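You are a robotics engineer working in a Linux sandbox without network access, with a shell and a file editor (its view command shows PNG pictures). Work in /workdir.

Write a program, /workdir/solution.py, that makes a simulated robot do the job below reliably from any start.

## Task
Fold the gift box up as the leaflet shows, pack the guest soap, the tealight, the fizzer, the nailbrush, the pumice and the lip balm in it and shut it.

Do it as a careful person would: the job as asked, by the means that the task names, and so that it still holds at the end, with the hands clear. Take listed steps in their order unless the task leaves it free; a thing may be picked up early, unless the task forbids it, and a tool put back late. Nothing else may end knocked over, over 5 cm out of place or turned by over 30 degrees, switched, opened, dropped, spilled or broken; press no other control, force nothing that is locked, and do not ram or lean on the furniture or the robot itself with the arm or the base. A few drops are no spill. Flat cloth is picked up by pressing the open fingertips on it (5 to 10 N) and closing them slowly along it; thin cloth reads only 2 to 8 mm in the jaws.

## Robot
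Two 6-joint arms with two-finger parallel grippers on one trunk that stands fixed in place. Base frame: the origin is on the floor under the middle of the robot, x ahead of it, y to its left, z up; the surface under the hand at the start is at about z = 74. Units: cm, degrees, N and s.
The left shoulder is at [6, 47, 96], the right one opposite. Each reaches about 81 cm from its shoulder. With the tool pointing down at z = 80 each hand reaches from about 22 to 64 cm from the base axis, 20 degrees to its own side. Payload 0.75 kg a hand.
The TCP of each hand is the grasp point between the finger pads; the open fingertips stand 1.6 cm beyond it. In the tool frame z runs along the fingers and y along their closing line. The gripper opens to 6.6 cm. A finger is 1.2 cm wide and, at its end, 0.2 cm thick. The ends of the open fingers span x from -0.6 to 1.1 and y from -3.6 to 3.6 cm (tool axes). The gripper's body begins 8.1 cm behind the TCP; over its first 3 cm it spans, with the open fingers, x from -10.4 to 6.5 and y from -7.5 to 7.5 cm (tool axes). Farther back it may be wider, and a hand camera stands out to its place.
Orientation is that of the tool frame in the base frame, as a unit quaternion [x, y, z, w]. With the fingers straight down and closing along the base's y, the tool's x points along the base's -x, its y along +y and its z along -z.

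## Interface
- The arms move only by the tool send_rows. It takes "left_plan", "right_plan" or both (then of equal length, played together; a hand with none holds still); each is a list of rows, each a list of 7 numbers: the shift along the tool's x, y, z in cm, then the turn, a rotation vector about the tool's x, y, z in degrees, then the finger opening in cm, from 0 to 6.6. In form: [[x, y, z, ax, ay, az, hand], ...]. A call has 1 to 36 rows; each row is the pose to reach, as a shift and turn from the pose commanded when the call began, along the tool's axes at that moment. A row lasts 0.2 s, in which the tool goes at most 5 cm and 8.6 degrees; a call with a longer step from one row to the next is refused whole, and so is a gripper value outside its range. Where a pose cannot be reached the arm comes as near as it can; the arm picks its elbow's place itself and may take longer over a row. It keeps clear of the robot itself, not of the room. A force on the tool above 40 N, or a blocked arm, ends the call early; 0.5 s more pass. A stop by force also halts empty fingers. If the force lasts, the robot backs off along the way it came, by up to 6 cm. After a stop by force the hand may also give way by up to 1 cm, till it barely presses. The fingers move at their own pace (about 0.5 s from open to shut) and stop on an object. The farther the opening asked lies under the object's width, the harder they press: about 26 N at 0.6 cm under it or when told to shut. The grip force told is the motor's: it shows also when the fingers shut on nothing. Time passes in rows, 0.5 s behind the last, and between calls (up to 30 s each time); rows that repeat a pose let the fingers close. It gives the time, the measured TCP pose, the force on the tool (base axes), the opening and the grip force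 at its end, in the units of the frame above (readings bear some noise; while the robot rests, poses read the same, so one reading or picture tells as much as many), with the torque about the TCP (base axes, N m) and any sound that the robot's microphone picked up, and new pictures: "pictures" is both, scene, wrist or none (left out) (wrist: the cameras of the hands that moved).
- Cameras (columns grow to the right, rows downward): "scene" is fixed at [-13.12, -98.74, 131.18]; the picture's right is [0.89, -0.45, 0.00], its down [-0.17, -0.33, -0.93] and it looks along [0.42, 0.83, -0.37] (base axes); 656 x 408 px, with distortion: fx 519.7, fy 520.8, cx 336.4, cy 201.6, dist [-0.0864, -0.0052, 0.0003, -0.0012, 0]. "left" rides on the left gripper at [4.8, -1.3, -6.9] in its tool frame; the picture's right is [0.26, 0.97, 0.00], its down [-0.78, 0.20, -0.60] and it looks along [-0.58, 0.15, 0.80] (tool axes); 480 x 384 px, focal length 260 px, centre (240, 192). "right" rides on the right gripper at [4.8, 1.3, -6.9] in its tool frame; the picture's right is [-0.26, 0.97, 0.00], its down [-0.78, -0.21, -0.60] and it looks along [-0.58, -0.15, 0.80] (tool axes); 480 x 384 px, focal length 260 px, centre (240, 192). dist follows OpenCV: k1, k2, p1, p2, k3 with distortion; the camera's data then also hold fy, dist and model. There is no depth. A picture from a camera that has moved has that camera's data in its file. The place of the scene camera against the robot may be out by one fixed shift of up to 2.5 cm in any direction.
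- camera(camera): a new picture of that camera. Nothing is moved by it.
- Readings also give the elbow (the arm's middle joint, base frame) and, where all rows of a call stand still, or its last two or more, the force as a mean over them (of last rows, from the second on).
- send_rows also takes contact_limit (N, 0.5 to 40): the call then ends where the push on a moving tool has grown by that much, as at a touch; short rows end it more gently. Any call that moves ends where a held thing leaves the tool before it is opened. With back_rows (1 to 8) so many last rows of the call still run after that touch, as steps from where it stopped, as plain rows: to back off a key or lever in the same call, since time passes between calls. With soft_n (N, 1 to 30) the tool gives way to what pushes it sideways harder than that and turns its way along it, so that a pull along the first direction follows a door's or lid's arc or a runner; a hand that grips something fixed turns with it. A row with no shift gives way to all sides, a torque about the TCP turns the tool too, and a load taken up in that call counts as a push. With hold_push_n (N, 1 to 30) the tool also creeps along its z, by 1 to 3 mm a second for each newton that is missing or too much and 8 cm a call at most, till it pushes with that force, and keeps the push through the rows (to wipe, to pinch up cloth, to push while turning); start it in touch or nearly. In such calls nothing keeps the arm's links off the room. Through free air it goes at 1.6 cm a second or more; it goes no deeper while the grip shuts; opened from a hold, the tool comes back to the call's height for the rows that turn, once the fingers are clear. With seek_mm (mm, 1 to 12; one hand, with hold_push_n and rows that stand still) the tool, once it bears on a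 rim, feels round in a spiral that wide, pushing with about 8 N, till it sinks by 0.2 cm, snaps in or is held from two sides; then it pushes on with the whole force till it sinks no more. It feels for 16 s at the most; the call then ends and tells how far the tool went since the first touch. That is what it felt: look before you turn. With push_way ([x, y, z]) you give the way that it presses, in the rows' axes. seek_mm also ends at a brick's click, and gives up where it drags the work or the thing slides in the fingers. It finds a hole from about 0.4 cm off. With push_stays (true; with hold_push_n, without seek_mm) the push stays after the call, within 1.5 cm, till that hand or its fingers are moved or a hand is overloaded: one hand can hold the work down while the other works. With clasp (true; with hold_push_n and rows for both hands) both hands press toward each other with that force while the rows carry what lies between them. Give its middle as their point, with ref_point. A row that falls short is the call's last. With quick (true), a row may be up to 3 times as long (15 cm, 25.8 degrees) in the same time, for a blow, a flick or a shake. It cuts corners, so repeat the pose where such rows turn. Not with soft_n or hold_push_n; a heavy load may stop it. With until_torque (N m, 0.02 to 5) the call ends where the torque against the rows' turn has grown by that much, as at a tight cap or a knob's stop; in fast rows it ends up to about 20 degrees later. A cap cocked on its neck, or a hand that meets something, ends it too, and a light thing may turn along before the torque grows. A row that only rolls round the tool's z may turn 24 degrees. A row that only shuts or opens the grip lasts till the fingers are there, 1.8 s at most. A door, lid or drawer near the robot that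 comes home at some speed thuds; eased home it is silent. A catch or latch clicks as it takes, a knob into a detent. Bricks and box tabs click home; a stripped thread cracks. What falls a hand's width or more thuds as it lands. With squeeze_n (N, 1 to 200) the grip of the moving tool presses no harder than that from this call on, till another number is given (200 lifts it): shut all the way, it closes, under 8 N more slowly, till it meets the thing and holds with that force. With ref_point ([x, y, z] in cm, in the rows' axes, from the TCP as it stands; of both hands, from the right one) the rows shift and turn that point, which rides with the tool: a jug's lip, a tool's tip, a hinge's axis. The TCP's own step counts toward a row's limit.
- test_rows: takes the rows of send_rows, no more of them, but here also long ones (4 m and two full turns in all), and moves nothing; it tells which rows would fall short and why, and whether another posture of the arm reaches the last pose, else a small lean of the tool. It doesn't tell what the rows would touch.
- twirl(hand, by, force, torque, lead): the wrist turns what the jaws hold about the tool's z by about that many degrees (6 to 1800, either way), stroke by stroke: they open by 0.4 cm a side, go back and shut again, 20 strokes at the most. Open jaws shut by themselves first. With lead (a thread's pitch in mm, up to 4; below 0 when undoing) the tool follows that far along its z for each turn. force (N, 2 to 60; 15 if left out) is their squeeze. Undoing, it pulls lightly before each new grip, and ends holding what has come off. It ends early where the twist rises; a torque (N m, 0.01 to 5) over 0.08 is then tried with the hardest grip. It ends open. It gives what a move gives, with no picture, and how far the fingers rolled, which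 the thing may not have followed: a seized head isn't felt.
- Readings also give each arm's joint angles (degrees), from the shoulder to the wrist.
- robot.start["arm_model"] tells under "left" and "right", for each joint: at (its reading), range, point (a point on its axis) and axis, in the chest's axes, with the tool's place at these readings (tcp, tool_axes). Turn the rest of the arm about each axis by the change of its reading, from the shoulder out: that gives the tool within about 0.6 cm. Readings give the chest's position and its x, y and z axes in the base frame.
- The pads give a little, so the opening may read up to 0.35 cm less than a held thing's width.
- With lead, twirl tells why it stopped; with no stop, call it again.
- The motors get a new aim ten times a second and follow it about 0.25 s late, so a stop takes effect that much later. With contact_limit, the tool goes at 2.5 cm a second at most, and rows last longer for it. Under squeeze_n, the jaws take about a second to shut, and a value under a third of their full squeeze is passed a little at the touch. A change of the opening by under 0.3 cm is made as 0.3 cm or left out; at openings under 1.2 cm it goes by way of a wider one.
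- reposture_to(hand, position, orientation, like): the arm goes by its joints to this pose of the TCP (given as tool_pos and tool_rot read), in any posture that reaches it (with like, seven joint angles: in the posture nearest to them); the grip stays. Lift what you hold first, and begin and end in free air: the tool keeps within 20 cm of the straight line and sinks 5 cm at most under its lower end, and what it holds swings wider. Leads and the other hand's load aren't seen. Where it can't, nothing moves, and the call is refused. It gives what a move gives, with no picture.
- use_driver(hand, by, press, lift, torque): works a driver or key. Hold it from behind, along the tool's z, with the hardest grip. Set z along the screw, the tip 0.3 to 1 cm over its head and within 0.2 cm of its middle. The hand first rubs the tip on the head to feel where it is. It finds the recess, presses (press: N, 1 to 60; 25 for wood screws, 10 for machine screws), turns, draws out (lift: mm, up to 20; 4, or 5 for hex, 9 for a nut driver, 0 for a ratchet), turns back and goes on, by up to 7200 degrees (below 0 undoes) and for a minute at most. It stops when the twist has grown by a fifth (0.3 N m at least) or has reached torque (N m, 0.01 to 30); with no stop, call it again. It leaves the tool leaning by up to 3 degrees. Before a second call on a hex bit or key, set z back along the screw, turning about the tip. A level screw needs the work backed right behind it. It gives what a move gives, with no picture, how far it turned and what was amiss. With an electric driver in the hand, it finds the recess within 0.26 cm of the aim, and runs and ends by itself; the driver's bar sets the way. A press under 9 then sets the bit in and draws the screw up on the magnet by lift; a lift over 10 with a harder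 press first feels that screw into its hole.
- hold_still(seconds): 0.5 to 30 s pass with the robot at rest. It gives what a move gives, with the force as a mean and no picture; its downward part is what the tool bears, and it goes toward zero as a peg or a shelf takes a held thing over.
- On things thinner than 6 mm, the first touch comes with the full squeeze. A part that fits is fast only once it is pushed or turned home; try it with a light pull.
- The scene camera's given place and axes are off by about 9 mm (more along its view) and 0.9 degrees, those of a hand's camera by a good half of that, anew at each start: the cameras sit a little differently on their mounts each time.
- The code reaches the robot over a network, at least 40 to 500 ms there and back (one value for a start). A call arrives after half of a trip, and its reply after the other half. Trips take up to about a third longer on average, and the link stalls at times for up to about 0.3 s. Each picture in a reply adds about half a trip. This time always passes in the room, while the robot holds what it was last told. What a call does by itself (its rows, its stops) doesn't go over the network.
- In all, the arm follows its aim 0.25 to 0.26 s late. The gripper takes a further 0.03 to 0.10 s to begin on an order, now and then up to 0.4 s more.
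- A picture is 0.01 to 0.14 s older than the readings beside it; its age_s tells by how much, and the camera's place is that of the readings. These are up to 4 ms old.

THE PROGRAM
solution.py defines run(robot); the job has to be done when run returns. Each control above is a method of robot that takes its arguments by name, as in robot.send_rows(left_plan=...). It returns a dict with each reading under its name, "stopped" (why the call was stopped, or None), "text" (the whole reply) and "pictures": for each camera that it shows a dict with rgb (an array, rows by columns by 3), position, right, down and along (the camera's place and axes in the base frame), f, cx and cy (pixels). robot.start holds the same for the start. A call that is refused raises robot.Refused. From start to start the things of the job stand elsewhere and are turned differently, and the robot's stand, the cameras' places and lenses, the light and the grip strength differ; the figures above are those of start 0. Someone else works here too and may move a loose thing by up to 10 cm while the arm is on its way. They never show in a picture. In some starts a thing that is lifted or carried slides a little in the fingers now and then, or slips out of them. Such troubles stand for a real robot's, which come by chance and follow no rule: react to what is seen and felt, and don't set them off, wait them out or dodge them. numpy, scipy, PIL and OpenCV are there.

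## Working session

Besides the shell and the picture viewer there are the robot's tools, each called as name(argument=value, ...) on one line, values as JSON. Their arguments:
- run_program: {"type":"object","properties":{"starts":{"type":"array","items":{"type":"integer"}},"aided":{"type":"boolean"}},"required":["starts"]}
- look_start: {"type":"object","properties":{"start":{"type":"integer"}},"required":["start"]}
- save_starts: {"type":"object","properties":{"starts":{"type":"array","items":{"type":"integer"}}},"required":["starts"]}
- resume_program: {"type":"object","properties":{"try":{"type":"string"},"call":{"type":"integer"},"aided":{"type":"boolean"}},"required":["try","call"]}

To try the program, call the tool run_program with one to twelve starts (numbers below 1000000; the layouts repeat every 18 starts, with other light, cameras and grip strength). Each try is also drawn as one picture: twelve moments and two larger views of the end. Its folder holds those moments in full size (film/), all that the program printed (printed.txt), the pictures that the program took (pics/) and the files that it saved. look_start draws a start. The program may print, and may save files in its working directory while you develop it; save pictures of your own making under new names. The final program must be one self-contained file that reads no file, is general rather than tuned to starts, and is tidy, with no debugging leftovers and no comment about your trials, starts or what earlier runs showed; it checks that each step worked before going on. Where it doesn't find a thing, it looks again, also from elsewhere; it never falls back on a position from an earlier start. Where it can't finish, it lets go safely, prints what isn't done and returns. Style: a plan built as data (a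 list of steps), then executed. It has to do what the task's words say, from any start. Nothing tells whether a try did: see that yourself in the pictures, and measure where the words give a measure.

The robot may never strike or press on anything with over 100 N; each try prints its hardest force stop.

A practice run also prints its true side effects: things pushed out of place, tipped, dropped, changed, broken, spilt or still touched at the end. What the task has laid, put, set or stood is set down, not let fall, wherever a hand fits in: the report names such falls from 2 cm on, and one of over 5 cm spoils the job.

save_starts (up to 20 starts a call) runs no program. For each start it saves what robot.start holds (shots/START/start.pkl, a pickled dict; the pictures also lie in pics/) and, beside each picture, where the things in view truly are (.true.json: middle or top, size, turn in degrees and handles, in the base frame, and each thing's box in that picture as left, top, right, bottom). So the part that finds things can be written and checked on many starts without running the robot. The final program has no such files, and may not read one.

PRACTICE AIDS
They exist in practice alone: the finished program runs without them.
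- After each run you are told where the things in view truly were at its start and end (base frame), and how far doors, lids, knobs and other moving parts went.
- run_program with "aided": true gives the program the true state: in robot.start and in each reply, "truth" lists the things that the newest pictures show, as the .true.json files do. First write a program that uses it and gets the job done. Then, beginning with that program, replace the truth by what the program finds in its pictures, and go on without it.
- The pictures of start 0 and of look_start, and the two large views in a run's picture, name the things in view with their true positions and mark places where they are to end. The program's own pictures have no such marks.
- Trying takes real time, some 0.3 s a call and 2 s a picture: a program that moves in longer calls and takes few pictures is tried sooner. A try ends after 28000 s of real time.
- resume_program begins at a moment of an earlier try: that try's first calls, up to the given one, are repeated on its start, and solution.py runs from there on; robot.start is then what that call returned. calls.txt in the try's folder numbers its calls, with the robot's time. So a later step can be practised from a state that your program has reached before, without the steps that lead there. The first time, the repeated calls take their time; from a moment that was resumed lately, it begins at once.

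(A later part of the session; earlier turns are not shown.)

run_program(starts=[33,34,35,37,39,40,42,43,44,45,47,48], aided=true)

```text
start 33: the program ran to its end; ended at 576 s after 205 calls; force stops 1, the hardest at 47 N; side effects: none; picture: runs/061_start33/film.png
truly, at the start (base frame, cm): gift box middle [39.7, 0.5, 74.1], turned 155.0 degrees; guest soap middle [37.5, 29.7, 74.9], turned 149.0 degrees; gift box inside top [39.6, 0.3, 74.3], turned 155.0 degrees; tealight middle [34.0, 36.6, 74.8], turned 114.0 degrees; fizzer middle [48.4, 35.9, 74.9], turned 45.0 degrees; nailbrush middle [35.1, -38.5, 74.9], turned 71.0 degrees; pumice middle [47.9, -30.3, 74.9], turned -123.0 degrees; lip balm middle [60.8, -39.3, 74.9], turned -165.0 degrees; gift box right front ear middle [33.5, 14.4, 74.1], turned to -0.0 degrees (shut 90.0, open 0.0); gift box right side middle [29.3, 5.3, 74.1], turned to 0.0 degrees (shut 90.0, open 0.0); gift box back wall middle [35.6, -8.4, 74.1], turned to -0.0 degrees (shut 90.0, open 0.0); gift box front wall middle [43.8, 9.4, 74.1], turned to -0.0 degrees (shut 90.0, open 0.0); gift box lid middle [31.7, -16.8, 74.1], turned to 0.0 degrees (shut 90.0, open 0.0); gift box wall top middle [45.0, 11.8, 74.1], turned to -0.0 degrees (shut 90.0, open 0.0); gift box inner wall middle [46.1, 14.2, 74.1], turned to 0.0 degrees (shut 90.0, open 0.0); gift box right lid wing middle [22.1, -12.7, 74.1], turned to 0.0 degrees (shut 90.0, open 0.0)
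truly, at the end (base frame, cm): gift box middle [36.8, 7.8, 74.2], turned -170.0 degrees; guest soap middle [37.5, 29.7, 74.9], turned 149.0 degrees; gift box inside top [36.8, 7.7, 74.3], turned -170.0 degrees; tealight middle [34.0, 36.6, 74.8], turned 114.0 degrees; fizzer middle [48.4, 35.9, 74.9], turned 45.0 degrees; nailbrush middle [35.1, -38.5, 74.9], turned 71.0 degrees; pumice middle [47.9, -30.3, 74.9], turned -123.0 degrees; lip balm middle [60.8, -39.3, 74.9], turned -165.0 degrees; gift box wall top middle [35.0, 17.9, 78.2], turned to 46.1 degrees (shut 90.0, open 0.0); gift box inner wall middle [35.4, 15.7, 79.1], turned to 68.5 degrees (shut 90.0, open 0.0); gift box left front ear middle [41.8, 16.2, 76.7], turned to 84.0 degrees (shut 90.0, open 0.0); gift box lid flap middle [41.7, -19.6, 74.1], turned to 0.0 degrees (shut 90.0, open 0.0); gift box front wall middle [35.2, 16.6, 76.0], turned to 51.9 degrees (shut 90.0, open 0.0); gift box right front ear middle [29.2, 13.8, 76.7], turned to 87.4 degrees (shut 90.0, open 0.0); gift box left side middle [46.0, 9.5, 76.5], turned to 85.7 degrees (shut 90.0, open 0.0); gift box lid middle [40.1, -10.9, 74.1], turned to -0.0 degrees (shut 90.0, open 0.0)
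truly, parts that move: gift box right front ear turns from 90 (shut) to 0 (open) degrees: -0 at the start, -74.3 to 165.3 on the way, 87.4 at the end; gift box right side turns from 90 (shut) to 0 (open) degrees: 0 at the start, 0 to 159.8 on the way, 86.2 at the end; gift box back wall turns from 90 (shut) to 0 (open) degrees: -0 at the start, -0.4 to 1.1 on the way, -0 at the end; gift box front wall turns from 90 (shut) to 0 (open) degrees: -0 at the start, -0 to 91.7 on the way, 51.9 at the end; gift box lid turns from 90 (shut) to 0 (open) degrees: 0 at the start, 0 to 0 on the way, -0 at the end; gift box wall top turns from 90 (shut) to 0 (open) degrees: -0 at the start, -1.6 to 82.4 on the way, 46.1 at the end; gift box inner wall turns from 90 (shut) to 0 (open) degrees: 0 at the start, -1.2 to 130 on the way, 68.5 at the end; gift box right lid wing turns from 90 (shut) to 0 (open) degrees: 0 at the start, 0 to 0 on the way, 0 at the end
137 roll the front wall over and lock it: the tabs jam on the base.
166 roll the front wall over and lock it: stopped in row 2 (left hand): the force on the tool passed its limit at 
199 roll the front wall over and lock it: the left arm can't reach [36.1 13.3 78.1].
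204 roll the front wall over and lock it: no way is found for the hands.
reached step 4, call 205, t 576, real 1647

start 34: the program ran to its end; ended at 1075 s after 406 calls; force stops 0; side effects: none; picture: runs/061_start34/film.png
truly, at the start (base frame, cm): gift box middle [42.5, -7.0, 74.1], turned -145.0 degrees; guest soap middle [44.1, 22.3, 74.9], turned -138.0 degrees; gift box inside top [42.6, -7.2, 74.3], turned -145.0 degrees; tealight middle [34.6, 26.3, 74.8], turned -81.0 degrees; fizzer middle [51.4, 32.5, 74.9], turned -140.0 degrees; nailbrush middle [47.4, -39.9, 74.9], turned 39.0 degrees; pumice middle [62.2, -36.7, 74.9], turned -79.0 degrees; lip balm middle [41.1, -49.8, 74.9], turned -123.0 degrees; gift box right back ear middle [38.5, -21.6, 74.1], turned to 0.0 degrees (shut 90.0, open 0.0); gift box right side middle [33.0, -13.6, 74.1], turned to 0.0 degrees (shut 90.0, open 0.0); gift box right lid wing middle [44.8, -28.9, 74.1], turned to 0.0 degrees (shut 90.0, open 0.0); gift box back wall middle [48.0, -15.1, 74.1], turned to -0.0 degrees (shut 90.0, open 0.0); gift box lid middle [53.2, -22.7, 74.1], turned to 0.0 degrees (shut 90.0, open 0.0); gift box inner wall middle [33.9, 5.4, 74.1], turned to 0.0 degrees (shut 90.0, open 0.0); gift box right front ear middle [27.3, -5.3, 74.1], turned to -0.0 degrees (shut 90.0, open 0.0); gift box wall top middle [35.4, 3.2, 74.1], turned to -0.0 degrees (shut 90.0, open 0.0)
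truly, at the end (base frame, cm): gift box back wall middle [38.0, -15.0, 76.5], turned to 87.6 degrees (shut 90.0, open 0.0); gift box lid middle [37.3, -8.2, 78.5], turned to 95.2 degrees (shut 90.0, open 0.0); gift box left lid wing middle [46.0, -7.2, 76.7], turned to 89.6 degrees (shut 90.0, open 0.0); gift box left side middle [46.4, -6.7, 76.5], turned to 89.7 degrees (shut 90.0, open 0.0); gift box right lid wing middle [28.6, -8.7, 76.7], turned to 89.0 degrees (shut 90.0, open 0.0); gift box right side middle [28.2, -8.3, 76.5], turned to 89.7 degrees (shut 90.0, open 0.0); gift box wall top middle [36.7, -0.4, 78.9], turned to 81.1 degrees (shut 90.0, open 0.0); gift box inner wall middle [36.7, -0.8, 76.6], turned to 97.9 degrees (shut 90.0, open 0.0)
truly, parts that move: gift box right back ear turns from 90 (shut) to 0 (open) degrees: 0 at the start, -78.9 to 168 on the way, 89.4 at the end; gift box right side turns from 90 (shut) to 0 (open) degrees: 0 at the start, 0 to 161.3 on the way, 89.7 at the end; gift box right lid wing turns from 90 (shut) to 0 (open) degrees: 0 at the start, 0 to 172 on the way, 89 at the end; gift box back wall turns from 90 (shut) to 0 (open) degrees: -0 at the start, -0.3 to 90.5 on the way, 87.6 at the end; gift box lid turns from 90 (shut) to 0 (open) degrees: 0 at the start, 0 to 95.2 on the way, 95.2 at the end; gift box inner wall turns from 90 (shut) to 0 (open) degrees: 0 at the start, 0 to 109.3 on the way, 97.9 at the end; gift box right front ear turns from 90 (shut) to 0 (open) degrees: -0 at the start, -78.9 to 166.4 on the way, 90.8 at the end; gift box wall top turns from 90 (shut) to 0 (open) degrees: -0 at the start, -0.2 to 97.4 on the way, 81.1 at the end
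reached step 18, call 406, t 1075, real 3378

start 35: the program ran to its end; ended at 675 s after 233 calls; force stops 3, the hardest at 42 N; side effects: none; picture: runs/061_start35/film.png
truly, at the start (base frame, cm): gift box middle [41.2, 0.0, 74.1], turned 38.0 degrees; guest soap middle [30.8, 36.6, 74.9], turned 43.0 degrees; gift box inside top [41.1, 0.1, 74.3], turned 38.0 degrees; tealight middle [45.9, 26.2, 74.8], turned 11.0 degrees; fizzer middle [51.4, 34.4, 74.9], turned -141.0 degrees; nailbrush middle [38.4, -30.1, 74.9], turned 36.0 degrees; pumice middle [49.7, -46.2, 74.9], turned -162.0 degrees; lip balm middle [48.0, -29.7, 74.9], turned -10.0 degrees; gift box left front ear middle [38.3, -15.0, 74.1], turned to -0.0 degrees (shut 90.0, open 0.0); gift box left side middle [32.1, -7.1, 74.1], turned to 0.0 degrees (shut 90.0, open 0.0); gift box front wall middle [47.2, -7.7, 74.1], turned to -0.0 degrees (shut 90.0, open 0.0); gift box wall top middle [48.9, -9.8, 74.1], turned to -0.0 degrees (shut 90.0, open 0.0); gift box inner wall middle [50.5, -11.9, 74.1], turned to 0.0 degrees (shut 90.0, open 0.0); gift box back wall middle [35.2, 7.7, 74.1], turned to -0.0 degrees (shut 90.0, open 0.0); gift box lid middle [29.5, 15.0, 74.1], turned to -0.0 degrees (shut 90.0, open 0.0); gift box right back ear middle [44.3, 14.7, 74.1], turned to 0.0 degrees (shut 90.0, open 0.0)
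truly, at the end (base frame, cm): gift box middle [42.1, -8.5, 74.2], turned 10.0 degrees; guest soap middle [30.8, 36.6, 74.9], turned 43.0 degrees; gift box inside top [42.0, -8.3, 74.3], turned 10.0 degrees; tealight middle [45.9, 26.2, 74.8], turned 11.0 degrees; fizzer middle [51.4, 34.4, 74.9], turned -141.0 degrees; nailbrush middle [38.4, -30.1, 74.9], turned 36.0 degrees; pumice middle [49.7, -46.2, 74.9], turned -162.0 degrees; lip balm middle [48.0, -29.7, 74.9], turned -10.0 degrees; gift box inner wall middle [43.6, -17.3, 78.9], turned to 71.7 degrees (shut 90.0, open 0.0); gift box wall top middle [44.0, -19.3, 77.6], turned to 42.5 degrees (shut 90.0, open 0.0); gift box left front ear middle [37.2, -16.7, 76.5], turned to 86.9 degrees (shut 90.0, open 0.0); gift box front wall middle [43.7, -17.5, 75.7], turned to 40.7 degrees (shut 90.0, open 0.0); gift box lid flap middle [37.1, 18.9, 74.1], turned to 0.0 degrees (shut 90.0, open 0.0); gift box right front ear middle [49.5, -14.5, 76.5], turned to 86.1 degrees (shut 90.0, open 0.0); gift box left side middle [33.1, -10.1, 76.5], turned to 90.3 degrees (shut 90.0, open 0.0); gift box right lid wing middle [48.9, 12.4, 74.2], turned to 0.2 degrees (shut 90.0, open 0.0)
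truly, parts that move: gift box left front ear turns from 90 (shut) to 0 (open) degrees: -0 at the start, -78.9 to 158 on the way, 86.9 at the end; gift box left side turns from 90 (shut) to 0 (open) degrees: 0 at the start, 0 to 161.3 on the way, 90.3 at the end; gift box front wall turns from 90 (shut) to 0 (open) degrees: -0 at the start, -0 to 91.5 on the way, 40.7 at the end; gift box wall top turns from 90 (shut) to 0 (open) degrees: -0 at the start, -0 to 76.2 on the way, 42.5 at the end; gift box inner wall turns from 90 (shut) to 0 (open) degrees: 0 at the start, -0.9 to 123.1 on the way, 71.7 at the end; gift box back wall turns from 90 (shut) to 0 (open) degrees: -0 at the start, -0 to 0.4 on the way, -0 at the end; gift box lid turns from 90 (shut) to 0 (open) degrees: -0 at the start, -0 to -0 on the way, 0 at the end; gift box right back ear turns from 90 (shut) to 0 (open) degrees: 0 at the start, -74.2 to 0 on the way, -36.1 at the end
148 roll the front wall over and lock it: the tabs jam on the base.
167 roll the front wall over and lock it: stopped in row 3 (right hand): the force on the tool passed its limit at
199 roll the front wall over and lock it: stopped in row 3 (right hand): the force on the tool passed its limit at
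227 roll the front wall over and lock it: stopped in row 2 (right hand): the force on the tool passed its limit at
reached step 4, call 233, t 675, real 1971

start 37: the program ran to its end; ended at 579 s after 198 calls; force stops 2, the hardest at 44 N; side effects: none; picture: runs/061_start37/film.png
truly, at the start (base frame, cm): gift box middle [49.9, -15.4, 74.1], turned 14.0 degrees; guest soap middle [50.5, 25.0, 74.9], turned -20.0 degrees; gift box inside top [49.9, -15.2, 74.3], turned 14.0 degrees; tealight middle [46.1, 35.4, 74.8], turned 77.0 degrees; fizzer middle [36.5, 26.5, 74.9], turned -120.0 degrees; nailbrush middle [55.9, -49.7, 74.9], turned -102.0 degrees; pumice middle [34.2, -39.6, 74.9], turned -78.0 degrees; lip balm middle [56.6, -39.7, 74.9], turned 109.0 degrees; gift box left side middle [38.8, -18.2, 74.1], turned to 0.0 degrees (shut 90.0, open 0.0); gift box left front ear middle [41.2, -27.8, 74.1], turned to -0.0 degrees (shut 90.0, open 0.0); gift box left back ear middle [36.4, -8.7, 74.1], turned to 0.0 degrees (shut 90.0, open 0.0); gift box left lid wing middle [35.0, 0.8, 74.1], turned to 0.0 degrees (shut 90.0, open 0.0); gift box lid flap middle [43.1, 11.6, 74.1], turned to 0.0 degrees (shut 90.0, open 0.0); gift box front wall middle [52.3, -24.8, 74.1], turned to -0.0 degrees (shut 90.0, open 0.0); gift box lid middle [45.3, 3.1, 74.1], turned to 0.0 degrees (shut 90.0, open 0.0); gift box wall top middle [53.0, -27.4, 74.1], turned to -0.0 degrees (shut 90.0, open 0.0)
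truly, at the end (base frame, cm): gift box middle [37.1, -7.8, 74.2], turned -10.0 degrees; guest soap middle [50.5, 25.0, 74.9], turned -20.0 degrees; gift box inside top [37.1, -7.6, 74.3], turned -10.0 degrees; tealight middle [46.1, 35.4, 74.8], turned 77.0 degrees; fizzer middle [36.5, 26.5, 74.9], turned -120.0 degrees; nailbrush middle [55.9, -49.7, 74.9], turned -102.0 degrees; pumice middle [34.2, -39.6, 74.9], turned -78.0 degrees; lip balm middle [56.6, -39.7, 74.9], turned 109.0 degrees; gift box inner wall middle [35.6, -16.1, 79.1], turned to 56.0 degrees (shut 90.0, open 0.0); gift box wall top middle [35.2, -18.2, 77.9], turned to 56.1 degrees (shut 90.0, open 0.0); gift box right front ear middle [42.0, -16.1, 76.6], turned to 85.9 degrees (shut 90.0, open 0.0); gift box front wall middle [35.5, -16.7, 75.8], turned to 45.7 degrees (shut 90.0, open 0.0); gift box lid flap middle [42.0, 19.6, 74.2], turned to 0.0 degrees (shut 90.0, open 0.0); gift box left front ear middle [29.6, -13.8, 76.6], turned to 87.0 degrees (shut 90.0, open 0.0); gift box right side middle [46.2, -9.4, 76.5], turned to 89.0 degrees (shut 90.0, open 0.0); gift box lid middle [40.5, 10.9, 74.1], turned to 0.0 degrees (shut 90.0, open 0.0)
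truly, parts that move: gift box left side turns from 90 (shut) to 0 (open) degrees: 0 at the start, 0 to 160.1 on the way, 88.4 at the end; gift box left front ear turns from 90 (shut) to 0 (open) degrees: -0 at the start, -75.1 to 164.1 on the way, 87 at the end; gift box left back ear turns from 90 (shut) to 0 (open) degrees: 0 at the start, -75.1 to 0 on the way, -36.2 at the end; gift box left lid wing turns from 90 (shut) to 0 (open) degrees: 0 at the start, 0 to 0 on the way, 0 at the end; gift box lid flap turns from 90 (shut) to 0 (open) degrees: 0 at the start, 0 to 0 on the way, 0 at the end; gift box front wall turns from 90 (shut) to 0 (open) degrees: -0 at the start, -0 to 90.6 on the way, 45.7 at the end; gift box lid turns from 90 (shut) to 0 (open) degrees: 0 at the start, 0 to 0 on the way, 0 at the end; gift box wall top turns from 90 (shut) to 0 (open) degrees: -0 at the start, -0.1 to 98.4 on the way, 56.1 at the end
150 roll the front wall over and lock it: the tabs jam on the base.
166 roll the front wall over and lock it: stopped in row 3 (right hand): the force on the tool passed its limit at
190 roll the front wall over and lock it: stopped in row 3 (right hand): the force on the tool passed its limit at
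197 roll the front wall over and lock it: no way is found for the hands.
reached step 4, call 198, t 579, real 1638

start 39: the program ran to its end; ended at 1221 s after 429 calls; force stops 3, the hardest at 41 N; side effects: none; picture: runs/061_start39/film.png
truly, at the start (base frame, cm): gift box middle [42.8, 4.8, 74.1], turned 164.0 degrees; guest soap middle [36.6, 38.4, 74.9], turned -63.0 degrees; gift box inside top [42.7, 4.7, 74.3], turned 164.0 degrees; tealight middle [35.7, 29.9, 74.8], turned 30.0 degrees; fizzer middle [47.4, 38.9, 74.9], turned -8.0 degrees; nailbrush middle [60.4, -45.5, 74.9], turned 103.0 degrees; pumice middle [45.9, -40.6, 74.9], turned 53.0 degrees; lip balm middle [37.7, -33.1, 74.9], turned -5.0 degrees; gift box right side middle [31.7, 8.1, 74.1], turned to 0.0 degrees (shut 90.0, open 0.0); gift box right front ear middle [34.6, 17.7, 74.1], turned to -0.0 degrees (shut 90.0, open 0.0); gift box lid flap middle [34.9, -21.9, 74.1], turned to 0.0 degrees (shut 90.0, open 0.0); gift box front wall middle [45.5, 14.2, 74.1], turned to -0.0 degrees (shut 90.0, open 0.0); gift box right back ear middle [29.0, -1.3, 74.1], turned to 0.0 degrees (shut 90.0, open 0.0); gift box lid middle [37.4, -13.4, 74.1], turned to 0.0 degrees (shut 90.0, open 0.0); gift box wall top middle [46.3, 16.8, 74.1], turned to -0.0 degrees (shut 90.0, open 0.0); gift box inner wall middle [47.1, 19.3, 74.1], turned to 0.0 degrees (shut 90.0, open 0.0)
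truly, at the end (base frame, cm): gift box back wall middle [37.4, -13.8, 76.5], turned to 87.5 degrees (shut 90.0, open 0.0); gift box lid middle [37.0, -7.0, 78.5], turned to 95.3 degrees (shut 90.0, open 0.0); gift box left side middle [46.1, -5.7, 76.5], turned to 89.7 degrees (shut 90.0, open 0.0); gift box right side middle [27.9, -6.8, 76.5], turned to 89.8 degrees (shut 90.0, open 0.0); gift box wall top middle [36.6, 0.8, 78.9], turned to 80.5 degrees (shut 90.0, open 0.0)
truly, parts that move: gift box right side turns from 90 (shut) to 0 (open) degrees: 0 at the start, 0 to 161.5 on the way, 89.8 at the end; gift box right front ear turns from 90 (shut) to 0 (open) degrees: -0 at the start, -78.9 to 166.3 on the way, 90.1 at the end; gift box lid flap turns from 90 (shut) to 0 (open) degrees: 0 at the start, 0 to 121.5 on the way, 84.4 at the end; gift box front wall turns from 90 (shut) to 0 (open) degrees: -0 at the start, -0 to 91.3 on the way, 89.5 at the end; gift box right back ear turns from 90 (shut) to 0 (open) degrees: 0 at the start, -78.9 to 167.6 on the way, 89.6 at the end; gift box lid turns from 90 (shut) to 0 (open) degrees: 0 at the start, -1.9 to 95.3 on the way, 95.3 at the end; gift box wall top turns from 90 (shut) to 0 (open) degrees: -0 at the start, -0 to 97.1 on the way, 80.5 at the end; gift box inner wall turns from 90 (shut) to 0 (open) degrees: 0 at the start, 0 to 109.5 on the way, 98.5 at the end
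201 fold the far wing of the lid: stopped in row 3 (left hand): the force on the tool passed its limit at 40 N (th
210 fold the far wing of the lid: stopped in row 12 (left hand): the force on the tool passed its limit at 40 N (t
221 fold the far wing of the lid: stopped in row 3 (left hand): the force on the tool passed its limit at 41 N (th
reached step 18, call 429, t 1221, real 3658

start 40: the program ran to its end; ended at 1186 s after 443 calls; force stops 1, the hardest at 40 N; side effects: none; picture: runs/061_start40/film.png
truly, at the start (base frame, cm): gift box middle [48.7, -5.1, 74.1], turned -174.0 degrees; guest soap middle [62.9, 22.5, 74.9], turned 46.0 degrees; gift box inside top [48.7, -5.2, 74.3], turned -174.0 degrees; tealight middle [66.6, 14.6, 74.8], turned -96.0 degrees; fizzer middle [43.8, 25.6, 74.9], turned 82.0 degrees; nailbrush middle [58.7, -47.1, 74.9], turned 85.0 degrees; pumice middle [43.1, -41.0, 74.9], turned 12.0 degrees; lip balm middle [49.7, -43.4, 74.9], turned -87.0 degrees; gift box right front ear middle [36.3, 3.8, 74.1], turned to -0.0 degrees (shut 90.0, open 0.0); gift box right side middle [37.2, -6.2, 74.1], turned to 0.0 degrees (shut 90.0, open 0.0); gift box right lid wing middle [40.2, -25.3, 74.1], turned to 0.0 degrees (shut 90.0, open 0.0); gift box front wall middle [47.7, 4.7, 74.1], turned to -0.0 degrees (shut 90.0, open 0.0); gift box wall top middle [47.5, 7.3, 74.1], turned to -0.0 degrees (shut 90.0, open 0.0); gift box inner wall middle [47.2, 10.0, 74.1], turned to 0.0 degrees (shut 90.0, open 0.0); gift box lid middle [50.6, -24.0, 74.1], turned to 0.0 degrees (shut 90.0, open 0.0); gift box lid flap middle [51.4, -32.7, 74.1], turned to 0.0 degrees (shut 90.0, open 0.0)
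truly, at the end (base frame, cm): gift box inside top [42.9, 4.7, 74.3], turned 178.0 degrees; gift box wall top middle [43.1, 12.0, 78.9], turned to 79.9 degrees (shut 90.0, open 0.0); gift box front wall middle [43.2, 12.3, 76.5], turned to 89.5 degrees (shut 90.0, open 0.0); gift box inner wall middle [43.1, 11.6, 76.7], turned to 99.1 degrees (shut 90.0, open 0.0); gift box lid middle [42.9, 4.2, 78.5], turned to 95.1 degrees (shut 90.0, open 0.0); gift box right side middle [33.8, 5.2, 76.5], turned to 89.7 degrees (shut 90.0, open 0.0); gift box back wall middle [42.7, -2.6, 76.5], turned to 87.6 degrees (shut 90.0, open 0.0); gift box left side middle [52.1, 4.6, 76.5], turned to 89.7 degrees (shut 90.0, open 0.0)
truly, parts that move: gift box right front ear turns from 90 (shut) to 0 (open) degrees: -0 at the start, -78.5 to 167.1 on the way, 89.6 at the end; gift box right side turns from 90 (shut) to 0 (open) degrees: 0 at the start, -0.1 to 161.1 on the way, 89.7 at the end; gift box right lid wing turns from 90 (shut) to 0 (open) degrees: 0 at the start, 0 to 172 on the way, 88.9 at the end; gift box front wall turns from 90 (shut) to 0 (open) degrees: -0 at the start, -0 to 91.3 on the way, 89.5 at the end; gift box wall top turns from 90 (shut) to 0 (open) degrees: -0 at the start, -0.1 to 98.2 on the way, 79.9 at the end; gift box inner wall turns from 90 (shut) to 0 (open) degrees: 0 at the start, 0 to 109.4 on the way, 99.1 at the end; gift box lid turns from 90 (shut) to 0 (open) degrees: 0 at the start, -2.1 to 95.1 on the way, 95.1 at the end; gift box lid flap turns from 90 (shut) to 0 (open) degrees: 0 at the start, 0 to 121.9 on the way, 84.6 at the end
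55 fold up the near side: stopped in row 1 (right hand): the force on the tool passed its limit at 40 N (the read
reached step 18, call 443, t 1186, real 3731

start 42: the program ran to its end; ended at 1127 s after 418 calls; force stops 0; side effects: none; picture: runs/061_start42/film.png
truly, at the start (base frame, cm): gift box middle [43.5, -3.2, 74.1], turned 159.0 degrees; guest soap middle [43.2, 35.1, 74.9], turned -23.0 degrees; gift box inside top [43.4, -3.4, 74.3], turned 159.0 degrees; tealight middle [37.2, 26.5, 74.8], turned -85.0 degrees; fizzer middle [47.0, 23.7, 74.9], turned -148.0 degrees; nailbrush middle [53.0, -27.4, 74.9], turned -34.0 degrees; pumice middle [50.1, -41.0, 74.9], turned -28.0 degrees; lip balm middle [25.8, -35.6, 74.9], turned 25.0 degrees; gift box lid middle [36.7, -21.0, 74.1], turned to 0.0 degrees (shut 90.0, open 0.0); gift box back wall middle [40.0, -12.4, 74.1], turned to -0.0 degrees (shut 90.0, open 0.0); gift box lid flap middle [33.6, -29.3, 74.1], turned to 0.0 degrees (shut 90.0, open 0.0); gift box left lid wing middle [46.4, -25.0, 74.1], turned to 0.0 degrees (shut 90.0, open 0.0); gift box right front ear middle [36.3, 10.2, 74.1], turned to -0.0 degrees (shut 90.0, open 0.0); gift box left back ear middle [50.8, -16.4, 74.1], turned to 0.0 degrees (shut 90.0, open 0.0); gift box inner wall middle [48.8, 10.9, 74.1], turned to 0.0 degrees (shut 90.0, open 0.0); gift box wall top middle [47.9, 8.4, 74.1], turned to -0.0 degrees (shut 90.0, open 0.0)
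truly, at the end (base frame, cm): gift box back wall middle [37.7, -14.2, 76.5], turned to 87.5 degrees (shut 90.0, open 0.0); gift box lid middle [37.2, -7.4, 78.5], turned to 95.2 degrees (shut 90.0, open 0.0); gift box left side middle [46.3, -6.1, 76.5], turned to 91.1 degrees (shut 90.0, open 0.0); gift box wall top middle [36.7, 0.4, 78.9], turned to 80.4 degrees (shut 90.0, open 0.0)
truly, parts that move: gift box lid turns from 90 (shut) to 0 (open) degrees: 0 at the start, -3.3 to 95.2 on the way, 95.2 at the end; gift box back wall turns from 90 (shut) to 0 (open) degrees: -0 at the start, -0.2 to 90.6 on the way, 87.5 at the end; gift box lid flap turns from 90 (shut) to 0 (open) degrees: 0 at the start, 0 to 123.9 on the way, 84.4 at the end; gift box left lid wing turns from 90 (shut) to 0 (open) degrees: 0 at the start, 0 to 172 on the way, 91.8 at the end; gift box right front ear turns from 90 (shut) to 0 (open) degrees: -0 at the start, -78.9 to 165.2 on the way, 89.6 at the end; gift box left back ear turns from 90 (shut) to 0 (open) degrees: 0 at the start, -52.8 to 164.9 on the way, 89.5 at the end; gift box inner wall turns from 90 (shut) to 0 (open) degrees: 0 at the start, -0.2 to 107.7 on the way, 98.6 at the end; gift box wall top turns from 90 (shut) to 0 (open) degrees: -0 at the start, -0.4 to 98.4 on the way, 80.4 at the end
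363 pack the nailbrush: the nailbrush is not in the fingers.
reached step 18, call 418, t 1127, real 3696

start 43: the program ran to its end; ended at 1085 s after 421 calls; force stops 0; side effects: none; picture: runs/061_start43/film.png
truly, at the start (base frame, cm): gift box middle [42.9, -10.2, 74.1], turned -169.0 degrees; guest soap middle [48.2, 33.7, 74.9], turned -3.0 degrees; gift box inside top [42.9, -10.4, 74.3], turned -169.0 degrees; tealight middle [28.0, 13.8, 74.8], turned -135.0 degrees; fizzer middle [54.6, 21.5, 74.9], turned -2.0 degrees; nailbrush middle [58.4, -49.4, 74.9], turned 61.0 degrees; pumice middle [34.9, -50.9, 74.9], turned -84.0 degrees; lip balm middle [27.6, -30.3, 74.9], turned 52.0 degrees; gift box lid middle [46.6, -28.9, 74.1], turned to 0.0 degrees (shut 90.0, open 0.0); gift box inner wall middle [39.9, 4.6, 74.1], turned to 0.0 degrees (shut 90.0, open 0.0); gift box wall top middle [40.4, 2.0, 74.1], turned to -0.0 degrees (shut 90.0, open 0.0); gift box front wall middle [40.9, -0.6, 74.1], turned to -0.0 degrees (shut 90.0, open 0.0); gift box back wall middle [44.8, -19.8, 74.1], turned to -0.0 degrees (shut 90.0, open 0.0); gift box right lid wing middle [36.4, -31.2, 74.1], turned to 0.0 degrees (shut 90.0, open 0.0); gift box right front ear middle [29.6, -2.7, 74.1], turned to -0.0 degrees (shut 90.0, open 0.0); gift box lid flap middle [48.4, -37.5, 74.1], turned to 0.0 degrees (shut 90.0, open 0.0)
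truly, at the end (base frame, cm): gift box back wall middle [38.5, -14.4, 76.5], turned to 87.5 degrees (shut 90.0, open 0.0); gift box lid middle [37.9, -7.6, 78.5], turned to 95.1 degrees (shut 90.0, open 0.0); gift box left lid wing middle [46.6, -6.7, 76.7], turned to 89.7 degrees (shut 90.0, open 0.0); gift box left side middle [47.0, -6.2, 76.5], turned to 89.7 degrees (shut 90.0, open 0.0); gift box right side middle [28.7, -7.7, 76.5], turned to 89.7 degrees (shut 90.0, open 0.0); gift box wall top middle [37.3, 0.1, 78.9], turned to 80.7 degrees (shut 90.0, open 0.0)
truly, parts that move: gift box lid turns from 90 (shut) to 0 (open) degrees: 0 at the start, 0 to 95.1 on the way, 95.1 at the end; gift box inner wall turns from 90 (shut) to 0 (open) degrees: 0 at the start, -0.1 to 109.3 on the way, 98.3 at the end; gift box wall top turns from 90 (shut) to 0 (open) degrees: -0 at the start, -0.4 to 98.4 on the way, 80.7 at the end; gift box front wall turns from 90 (shut) to 0 (open) degrees: -0 at the start, -0 to 91.3 on the way, 89.5 at the end; gift box back wall turns from 90 (shut) to 0 (open) degrees: -0 at the start, -0.4 to 90.6 on the way, 87.5 at the end; gift box right lid wing turns from 90 (shut) to 0 (open) degrees: 0 at the start, 0 to 172 on the way, 88.8 at the end; gift box right front ear turns from 90 (shut) to 0 (open) degrees: -0 at the start, -78.9 to 170.7 on the way, 89.6 at the end; gift box lid flap turns from 90 (shut) to 0 (open) degrees: 0 at the start, 0 to 122.5 on the way, 84.6 at the end
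283 fold the near wing of the lid: the right wing stays flat.
reached step 18, call 421, t 1085, real 3460

start 44: the program ran to its end; ended at 1103 s after 411 calls; force stops 2, the hardest at 40 N; side effects: none; picture: runs/061_start44/film.png
truly, at the start (base frame, cm): gift box middle [37.6, 5.9, 74.1], turned 166.0 degrees; guest soap middle [27.7, 30.7, 74.9], turned 89.0 degrees; gift box inside top [37.5, 5.7, 74.3], turned 166.0 degrees; tealight middle [36.4, 30.5, 74.8], turned -51.0 degrees; fizzer middle [48.4, 28.8, 74.9], turned 172.0 degrees; nailbrush middle [30.0, -31.1, 74.9], turned -46.0 degrees; pumice middle [45.1, -37.0, 74.9], turned 58.0 degrees; lip balm middle [53.5, -43.9, 74.9], turned 80.0 degrees; gift box lid middle [33.1, -12.6, 74.1], turned to 0.0 degrees (shut 90.0, open 0.0); gift box back wall middle [35.3, -3.6, 74.1], turned to -0.0 degrees (shut 90.0, open 0.0); gift box lid flap middle [31.0, -21.1, 74.1], turned to 0.0 degrees (shut 90.0, open 0.0); gift box right lid wing middle [22.8, -10.4, 74.1], turned to 0.0 degrees (shut 90.0, open 0.0); gift box left lid wing middle [43.2, -15.4, 74.1], turned to 0.0 degrees (shut 90.0, open 0.0); gift box right back ear middle [24.1, -0.8, 74.1], turned to 0.0 degrees (shut 90.0, open 0.0); gift box left back ear middle [46.4, -6.3, 74.1], turned to 0.0 degrees (shut 90.0, open 0.0); gift box right front ear middle [28.8, 18.3, 74.1], turned to -0.0 degrees (shut 90.0, open 0.0)
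truly, at the end (base frame, cm): gift box middle [39.5, 27.5, 74.2], turned 178.0 degrees; guest soap middle [27.7, 30.7, 74.9], turned 89.0 degrees; gift box inside top [39.5, 27.3, 74.4], turned 178.0 degrees; tealight middle [36.8, 38.3, 74.8], turned -58.0 degrees; fizzer middle [48.6, 37.8, 74.9], turned 167.0 degrees; nailbrush middle [27.0, -31.2, 74.9], turned -72.0 degrees; pumice middle [45.1, -37.0, 74.9], turned 58.0 degrees; lip balm middle [53.5, -43.9, 74.9], turned 80.0 degrees; gift box inner wall middle [39.9, 37.5, 80.6], turned to 24.0 degrees (shut 90.0, open 0.0); gift box wall top middle [39.9, 38.1, 78.0], turned to 36.1 degrees (shut 90.0, open 0.0); gift box left front ear middle [46.4, 34.4, 77.0], turned to 87.5 degrees (shut 90.0, open 0.0); gift box right front ear middle [33.3, 34.9, 76.9], turned to 87.9 degrees (shut 90.0, open 0.0); gift box front wall middle [39.9, 36.5, 76.0], turned to 46.4 degrees (shut 90.0, open 0.0); gift box left side middle [49.0, 27.1, 76.5], turned to 81.5 degrees (shut 90.0, open 0.0); gift box right side middle [30.1, 27.8, 76.6], turned to 84.5 degrees (shut 90.0, open 0.0); gift box right back ear middle [32.5, 20.6, 76.7], turned to 88.4 degrees (shut 90.0, open 0.0)
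truly, parts that move: gift box lid turns from 90 (shut) to 0 (open) degrees: 0 at the start, -1.6 to 7.4 on the way, 0.1 at the end; gift box back wall turns from 90 (shut) to 0 (open) degrees: -0 at the start, -0.8 to 32.2 on the way, 23.7 at the end; gift box lid flap turns from 90 (shut) to 0 (open) degrees: 0 at the start, 0 to 121.1 on the way, 63.3 at the end; gift box right lid wing turns from 90 (shut) to 0 (open) degrees: 0 at the start, 0 to 172 on the way, 88.3 at the end; gift box left lid wing turns from 90 (shut) to 0 (open) degrees: 0 at the start, 0 to 172 on the way, 89.3 at the end; gift box right back ear turns from 90 (shut) to 0 (open) degrees: 0 at the start, -75.9 to 169 on the way, 88.4 at the end; gift box left back ear turns from 90 (shut) to 0 (open) degrees: 0 at the start, -41.7 to 152.6 on the way, 78.9 at the end; gift box right front ear turns from 90 (shut) to 0 (open) degrees: -0 at the start, -75.9 to 168.1 on the way, 87.9 at the end
383 raise the back wall: the back wall sinks back.
398 raise the back wall: the box is not made out.
405 raise the back wall: the box is not made out.
410 raise the back wall: the box is not made out.
reached step 10, call 411, t 1103, real 3429

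start 45: the program ran to its end; ended at 1045 s after 374 calls; force stops 0; side effects: none; picture: runs/061_start45/film.png
truly, at the start (base frame, cm): gift box middle [44.5, -4.4, 74.1], turned 3.0 degrees; guest soap middle [66.4, 21.2, 74.9], turned 10.0 degrees; gift box inside top [44.5, -4.3, 74.3], turned 3.0 degrees; tealight middle [25.5, 22.1, 74.8], turned 41.0 degrees; fizzer middle [30.2, 35.8, 74.9], turned -24.0 degrees; nailbrush middle [48.6, -41.5, 74.9], turned -21.0 degrees; pumice middle [46.7, -35.0, 74.9], turned 10.0 degrees; lip balm middle [56.9, -35.1, 74.9], turned 30.0 degrees; gift box left lid wing middle [32.9, 14.3, 74.1], turned to 0.0 degrees (shut 90.0, open 0.0); gift box left back ear middle [32.4, 4.6, 74.1], turned to 0.0 degrees (shut 90.0, open 0.0); gift box inner wall middle [45.3, -19.5, 74.1], turned to 0.0 degrees (shut 90.0, open 0.0); gift box wall top middle [45.2, -16.9, 74.1], turned to -0.0 degrees (shut 90.0, open 0.0); gift box lid middle [43.4, 14.6, 74.1], turned to 0.0 degrees (shut 90.0, open 0.0); gift box left front ear middle [33.6, -15.1, 74.1], turned to -0.0 degrees (shut 90.0, open 0.0); gift box back wall middle [43.9, 5.3, 74.1], turned to -0.0 degrees (shut 90.0, open 0.0); gift box front wall middle [45.0, -14.2, 74.1], turned to -0.0 degrees (shut 90.0, open 0.0)
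truly, at the end (base frame, cm): gift box middle [38.0, 2.9, 74.1], turned -10.0 degrees; guest soap middle [34.1, 6.6, 75.2], turned 80.0 degrees; tealight middle [25.5, 22.1, 74.8], turned 41.0 degrees; fizzer middle [30.2, 35.8, 74.9], turned -24.0 degrees; nailbrush middle [48.6, -41.5, 74.9], turned -21.0 degrees; pumice middle [46.7, -35.0, 74.9], turned 10.0 degrees; lip balm middle [56.9, -35.1, 74.9], turned 30.0 degrees; gift box lid flap middle [41.2, 21.0, 89.8], turned to 66.5 degrees (shut 90.0, open 0.0); gift box left lid wing middle [31.8, 18.2, 84.0], turned to 88.8 degrees (shut 90.0, open 0.0); gift box lid middle [40.7, 17.9, 82.7], turned to 12.8 degrees (shut 90.0, open 0.0); gift box right lid wing middle [49.0, 15.1, 84.0], turned to 91.6 degrees (shut 90.0, open 0.0); gift box back wall middle [39.6, 12.0, 75.7], turned to 40.0 degrees (shut 90.0, open 0.0); gift box left back ear middle [32.8, 11.0, 76.5], turned to 89.7 degrees (shut 90.0, open 0.0); gift box right back ear middle [45.7, 9.0, 76.6], turned to 84.5 degrees (shut 90.0, open 0.0); gift box wall top middle [36.7, -4.1, 78.9], turned to 81.0 degrees (shut 90.0, open 0.0); gift box front wall middle [36.7, -4.4, 76.5], turned to 89.5 degrees (shut 90.0, open 0.0)
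truly, parts that move: gift box left lid wing turns from 90 (shut) to 0 (open) degrees: 0 at the start, 0 to 172 on the way, 88.8 at the end; gift box left back ear turns from 90 (shut) to 0 (open) degrees: 0 at the start, -78.9 to 167.4 on the way, 89.7 at the end; gift box inner wall turns from 90 (shut) to 0 (open) degrees: 0 at the start, 0 to 109.7 on the way, 98 at the end; gift box wall top turns from 90 (shut) to 0 (open) degrees: -0 at the start, -0.3 to 98.1 on the way, 81 at the end; gift box lid turns from 90 (shut) to 0 (open) degrees: 0 at the start, -1.1 to 34.3 on the way, 12.8 at the end; gift box left front ear turns from 90 (shut) to 0 (open) degrees: -0 at the start, -78.9 to 163.7 on the way, 89.6 at the end; gift box back wall turns from 90 (shut) to 0 (open) degrees: -0 at the start, -0.3 to 90.6 on the way, 40 at the end; gift box front wall turns from 90 (shut) to 0 (open) degrees: -0 at the start, -0 to 91.3 on the way, 89.5 at the end
365 pack the tealight: the left hand finds no free way.
368 pack the tealight: the left hand finds no free way.
371 pack the tealight: the left hand finds no free way.
374 pack the tealight: the left hand finds no free way.
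reached step 12, call 374, t 1044, real 3145

start 47: the program ran to its end; ended at 1142 s after 430 calls; force stops 0; side effects: none; picture: runs/061_start47/film.png
truly, at the start (base frame, cm): gift box middle [40.6, -0.1, 74.1], turned -154.0 degrees; guest soap middle [36.4, 24.0, 74.9], turned 142.0 degrees; gift box inside top [40.6, -0.3, 74.3], turned -154.0 degrees; tealight middle [47.5, 29.8, 74.8], turned 31.0 degrees; nailbrush middle [40.8, -44.1, 74.9], turned 126.0 degrees; pumice middle [48.2, -37.9, 74.9], turned 135.0 degrees; lip balm middle [35.6, -31.2, 74.9], turned -57.0 degrees; gift box right back ear middle [34.5, -13.9, 74.1], turned to 0.0 degrees (shut 90.0, open 0.0); gift box right side middle [30.2, -5.2, 74.1], turned to 0.0 degrees (shut 90.0, open 0.0); gift box right lid wing middle [39.6, -22.1, 74.1], turned to 0.0 degrees (shut 90.0, open 0.0); gift box back wall middle [44.8, -8.9, 74.1], turned to -0.0 degrees (shut 90.0, open 0.0); gift box right front ear middle [25.9, 3.8, 74.1], turned to -0.0 degrees (shut 90.0, open 0.0); gift box inner wall middle [34.0, 13.5, 74.1], turned to 0.0 degrees (shut 90.0, open 0.0); gift box lid middle [48.9, -17.2, 74.1], turned to 0.0 degrees (shut 90.0, open 0.0); gift box wall top middle [35.1, 11.1, 74.1], turned to -0.0 degrees (shut 90.0, open 0.0); gift box front wall middle [36.3, 8.7, 74.1], turned to -0.0 degrees (shut 90.0, open 0.0)
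truly, at the end (base frame, cm): gift box wall top middle [39.7, 7.5, 78.9], turned to 80.2 degrees (shut 90.0, open 0.0); gift box back wall middle [40.8, -7.1, 76.5], turned to 87.5 degrees (shut 90.0, open 0.0); gift box inner wall middle [39.8, 7.1, 76.7], turned to 98.8 degrees (shut 90.0, open 0.0); gift box lid middle [40.3, -0.3, 78.5], turned to 95.2 degrees (shut 90.0, open 0.0)
truly, parts that move: gift box right back ear turns from 90 (shut) to 0 (open) degrees: 0 at the start, -76.2 to 171.4 on the way, 90.3 at the end; gift box right side turns from 90 (shut) to 0 (open) degrees: 0 at the start, 0 to 160.4 on the way, 90.5 at the end; gift box right lid wing turns from 90 (shut) to 0 (open) degrees: 0 at the start, 0 to 172 on the way, 90.4 at the end; gift box back wall turns from 90 (shut) to 0 (open) degrees: -0 at the start, -0.5 to 90.5 on the way, 87.5 at the end; gift box right front ear turns from 90 (shut) to 0 (open) degrees: -0 at the start, -76.2 to 166.7 on the way, 89.6 at the end; gift box inner wall turns from 90 (shut) to 0 (open) degrees: 0 at the start, -0.5 to 109.7 on the way, 98.8 at the end; gift box lid turns from 90 (shut) to 0 (open) degrees: 0 at the start, -2.2 to 95.2 on the way, 95.2 at the end; gift box wall top turns from 90 (shut) to 0 (open) degrees: -0 at the start, -0.7 to 98.4 on the way, 80.2 at the end
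386 pack the pumice: the pumice is not in the fingers.
reached step 18, call 430, t 1142, real 3739

start 48: the program ran to its end; ended at 592 s after 240 calls; force stops 3, the hardest at 48 N; side effects: none; picture: runs/061_start48/film.png
truly, at the start (base frame, cm): gift box middle [43.9, 0.7, 74.1], turned 27.0 degrees; guest soap middle [59.8, 27.6, 74.9], turned -12.0 degrees; gift box inside top [43.8, 0.9, 74.3], turned 27.0 degrees; tealight middle [47.8, 32.7, 74.8], turned -120.0 degrees; fizzer middle [40.1, 36.8, 74.9], turned 67.0 degrees; nailbrush middle [47.6, -35.4, 74.9], turned -120.0 degrees; pumice middle [34.0, -40.3, 74.9], turned 164.0 degrees; lip balm middle [36.2, -29.7, 74.9], turned 48.0 degrees; gift box lid middle [35.3, 17.7, 74.1], turned to 0.0 degrees (shut 90.0, open 0.0); gift box lid flap middle [31.4, 25.6, 74.1], turned to 0.0 degrees (shut 90.0, open 0.0); gift box right lid wing middle [44.6, 22.7, 74.1], turned to 0.0 degrees (shut 90.0, open 0.0); gift box left front ear middle [38.1, -13.4, 74.1], turned to -0.0 degrees (shut 90.0, open 0.0); gift box back wall middle [39.5, 9.4, 74.1], turned to -0.0 degrees (shut 90.0, open 0.0); gift box left lid wing middle [25.8, 13.2, 74.1], turned to 0.0 degrees (shut 90.0, open 0.0); gift box right back ear middle [49.8, 14.6, 74.1], turned to 0.0 degrees (shut 90.0, open 0.0); gift box inner wall middle [50.7, -12.8, 74.1], turned to 0.0 degrees (shut 90.0, open 0.0)
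truly, at the end (base frame, cm): gift box middle [36.9, -5.0, 74.2], turned 1.0 degrees; guest soap middle [59.8, 27.6, 74.9], turned -12.0 degrees; gift box inside top [36.9, -4.9, 74.3], turned 1.0 degrees; tealight middle [47.8, 32.7, 74.8], turned -120.0 degrees; fizzer middle [40.1, 36.8, 74.9], turned 67.0 degrees; nailbrush middle [47.6, -35.4, 74.9], turned -120.0 degrees; pumice middle [34.0, -40.3, 74.9], turned 164.0 degrees; lip balm middle [36.2, -29.7, 74.9], turned 48.0 degrees; gift box wall top middle [37.0, -15.8, 77.8], turned to 55.2 degrees (shut 90.0, open 0.0); gift box inner wall middle [37.0, -13.5, 78.7], turned to 64.7 degrees (shut 90.0, open 0.0); gift box lid flap middle [36.6, 22.8, 74.2], turned to 0.0 degrees (shut 90.0, open 0.0); gift box front wall middle [37.0, -14.1, 75.8], turned to 44.0 degrees (shut 90.0, open 0.0); gift box right front ear middle [43.2, -12.2, 76.5], turned to 86.5 degrees (shut 90.0, open 0.0); gift box left front ear middle [30.8, -12.3, 76.5], turned to 87.2 degrees (shut 90.0, open 0.0); gift box lid middle [36.7, 14.0, 74.1], turned to -0.0 degrees (shut 90.0, open 0.0); gift box right lid wing middle [47.2, 14.4, 74.2], turned to 0.0 degrees (shut 90.0, open 0.0)
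truly, parts that move: gift box lid turns from 90 (shut) to 0 (open) degrees: 0 at the start, -0.1 to 0.1 on the way, -0 at the end; gift box lid flap turns from 90 (shut) to 0 (open) degrees: 0 at the start, 0 to 0 on the way, 0 at the end; gift box right lid wing turns from 90 (shut) to 0 (open) degrees: 0 at the start, 0 to 0 on the way, 0 at the end; gift box left front ear turns from 90 (shut) to 0 (open) degrees: -0 at the start, -78.9 to 166.4 on the way, 87.2 at the end; gift box back wall turns from 90 (shut) to 0 (open) degrees: -0 at the start, -0.1 to 1.7 on the way, 0 at the end; gift box left lid wing turns from 90 (shut) to 0 (open) degrees: 0 at the start, 0 to 0 on the way, 0 at the end; gift box right back ear turns from 90 (shut) to 0 (open) degrees: 0 at the start, -58.6 to 0 on the way, -32.9 at the end; gift box inner wall turns from 90 (shut) to 0 (open) degrees: 0 at the start, 0 to 133.4 on the way, 64.7 at the end
162 roll the front wall over and lock it: the tabs jam on the base.
182 roll the front wall over and lock it: stopped in row 4 (right hand): the force on the tool passed its limit at
210 roll the front wall over and lock it: stopped in row 4 (right hand): the force on the tool passed its limit at
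234 roll the front wall over and lock it: stopped in row 3 (right hand): the force on the tool passed its limit at
reached step 4, call 240, t 592, real 1748
```

```bash
cd /workdir; ls; wc -l src/*.py; ls dev; ls -d runs/* 2>/dev/null | tail -15
```

```text
dev
exp
pics
runs
shots
solution.py
src
src_055
src_056
src_061
src_old
start0
v
    98 src/a_geom.py
   131 src/b_arm.py
   124 src/c_hands.py
   165 src/d_box.py
   153 src/e_view.py
   163 src/f_track.py
   159 src/g_survey.py
   180 src/g_table.py
   105 src/h_stroke.py
   265 src/i_folds.py
   350 src/j_work.py
   504 src/k_steps.py
    66 src/l_plan.py
  2463 total
bot1.py
build.py
calls.py
cam.py
cb.py
crop.py
dry.py
ed.py
env.py
feas.pkl
flatfit.py
fr.py
harness.py
harness_old.py
kin.py
layouts.pkl
layouts.py
lg.py
lg.sh
lib0.py
mont.py
ov.py
pp.py
pr.py
rect.py
t1.py
t10.py
t11.py
t12.py
t13.py
t14.py
t2.py
t20.py
t21.py
t22.py
t3.py
t30.py
t31.py
t32.py
t4.py
t5.py
t6.py
t7.py
t8.py
t9.py
tables.pkl
tables.py
trk.py
runs/058_start18
runs/059_start18
runs/060_start18
runs/061_start33
runs/061_start34
runs/061_start35
runs/061_start37
runs/061_start39
runs/061_start40
runs/061_start42
runs/061_start43
runs/061_start44
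runs/061_start45
runs/061_start47
runs/061_start48
```

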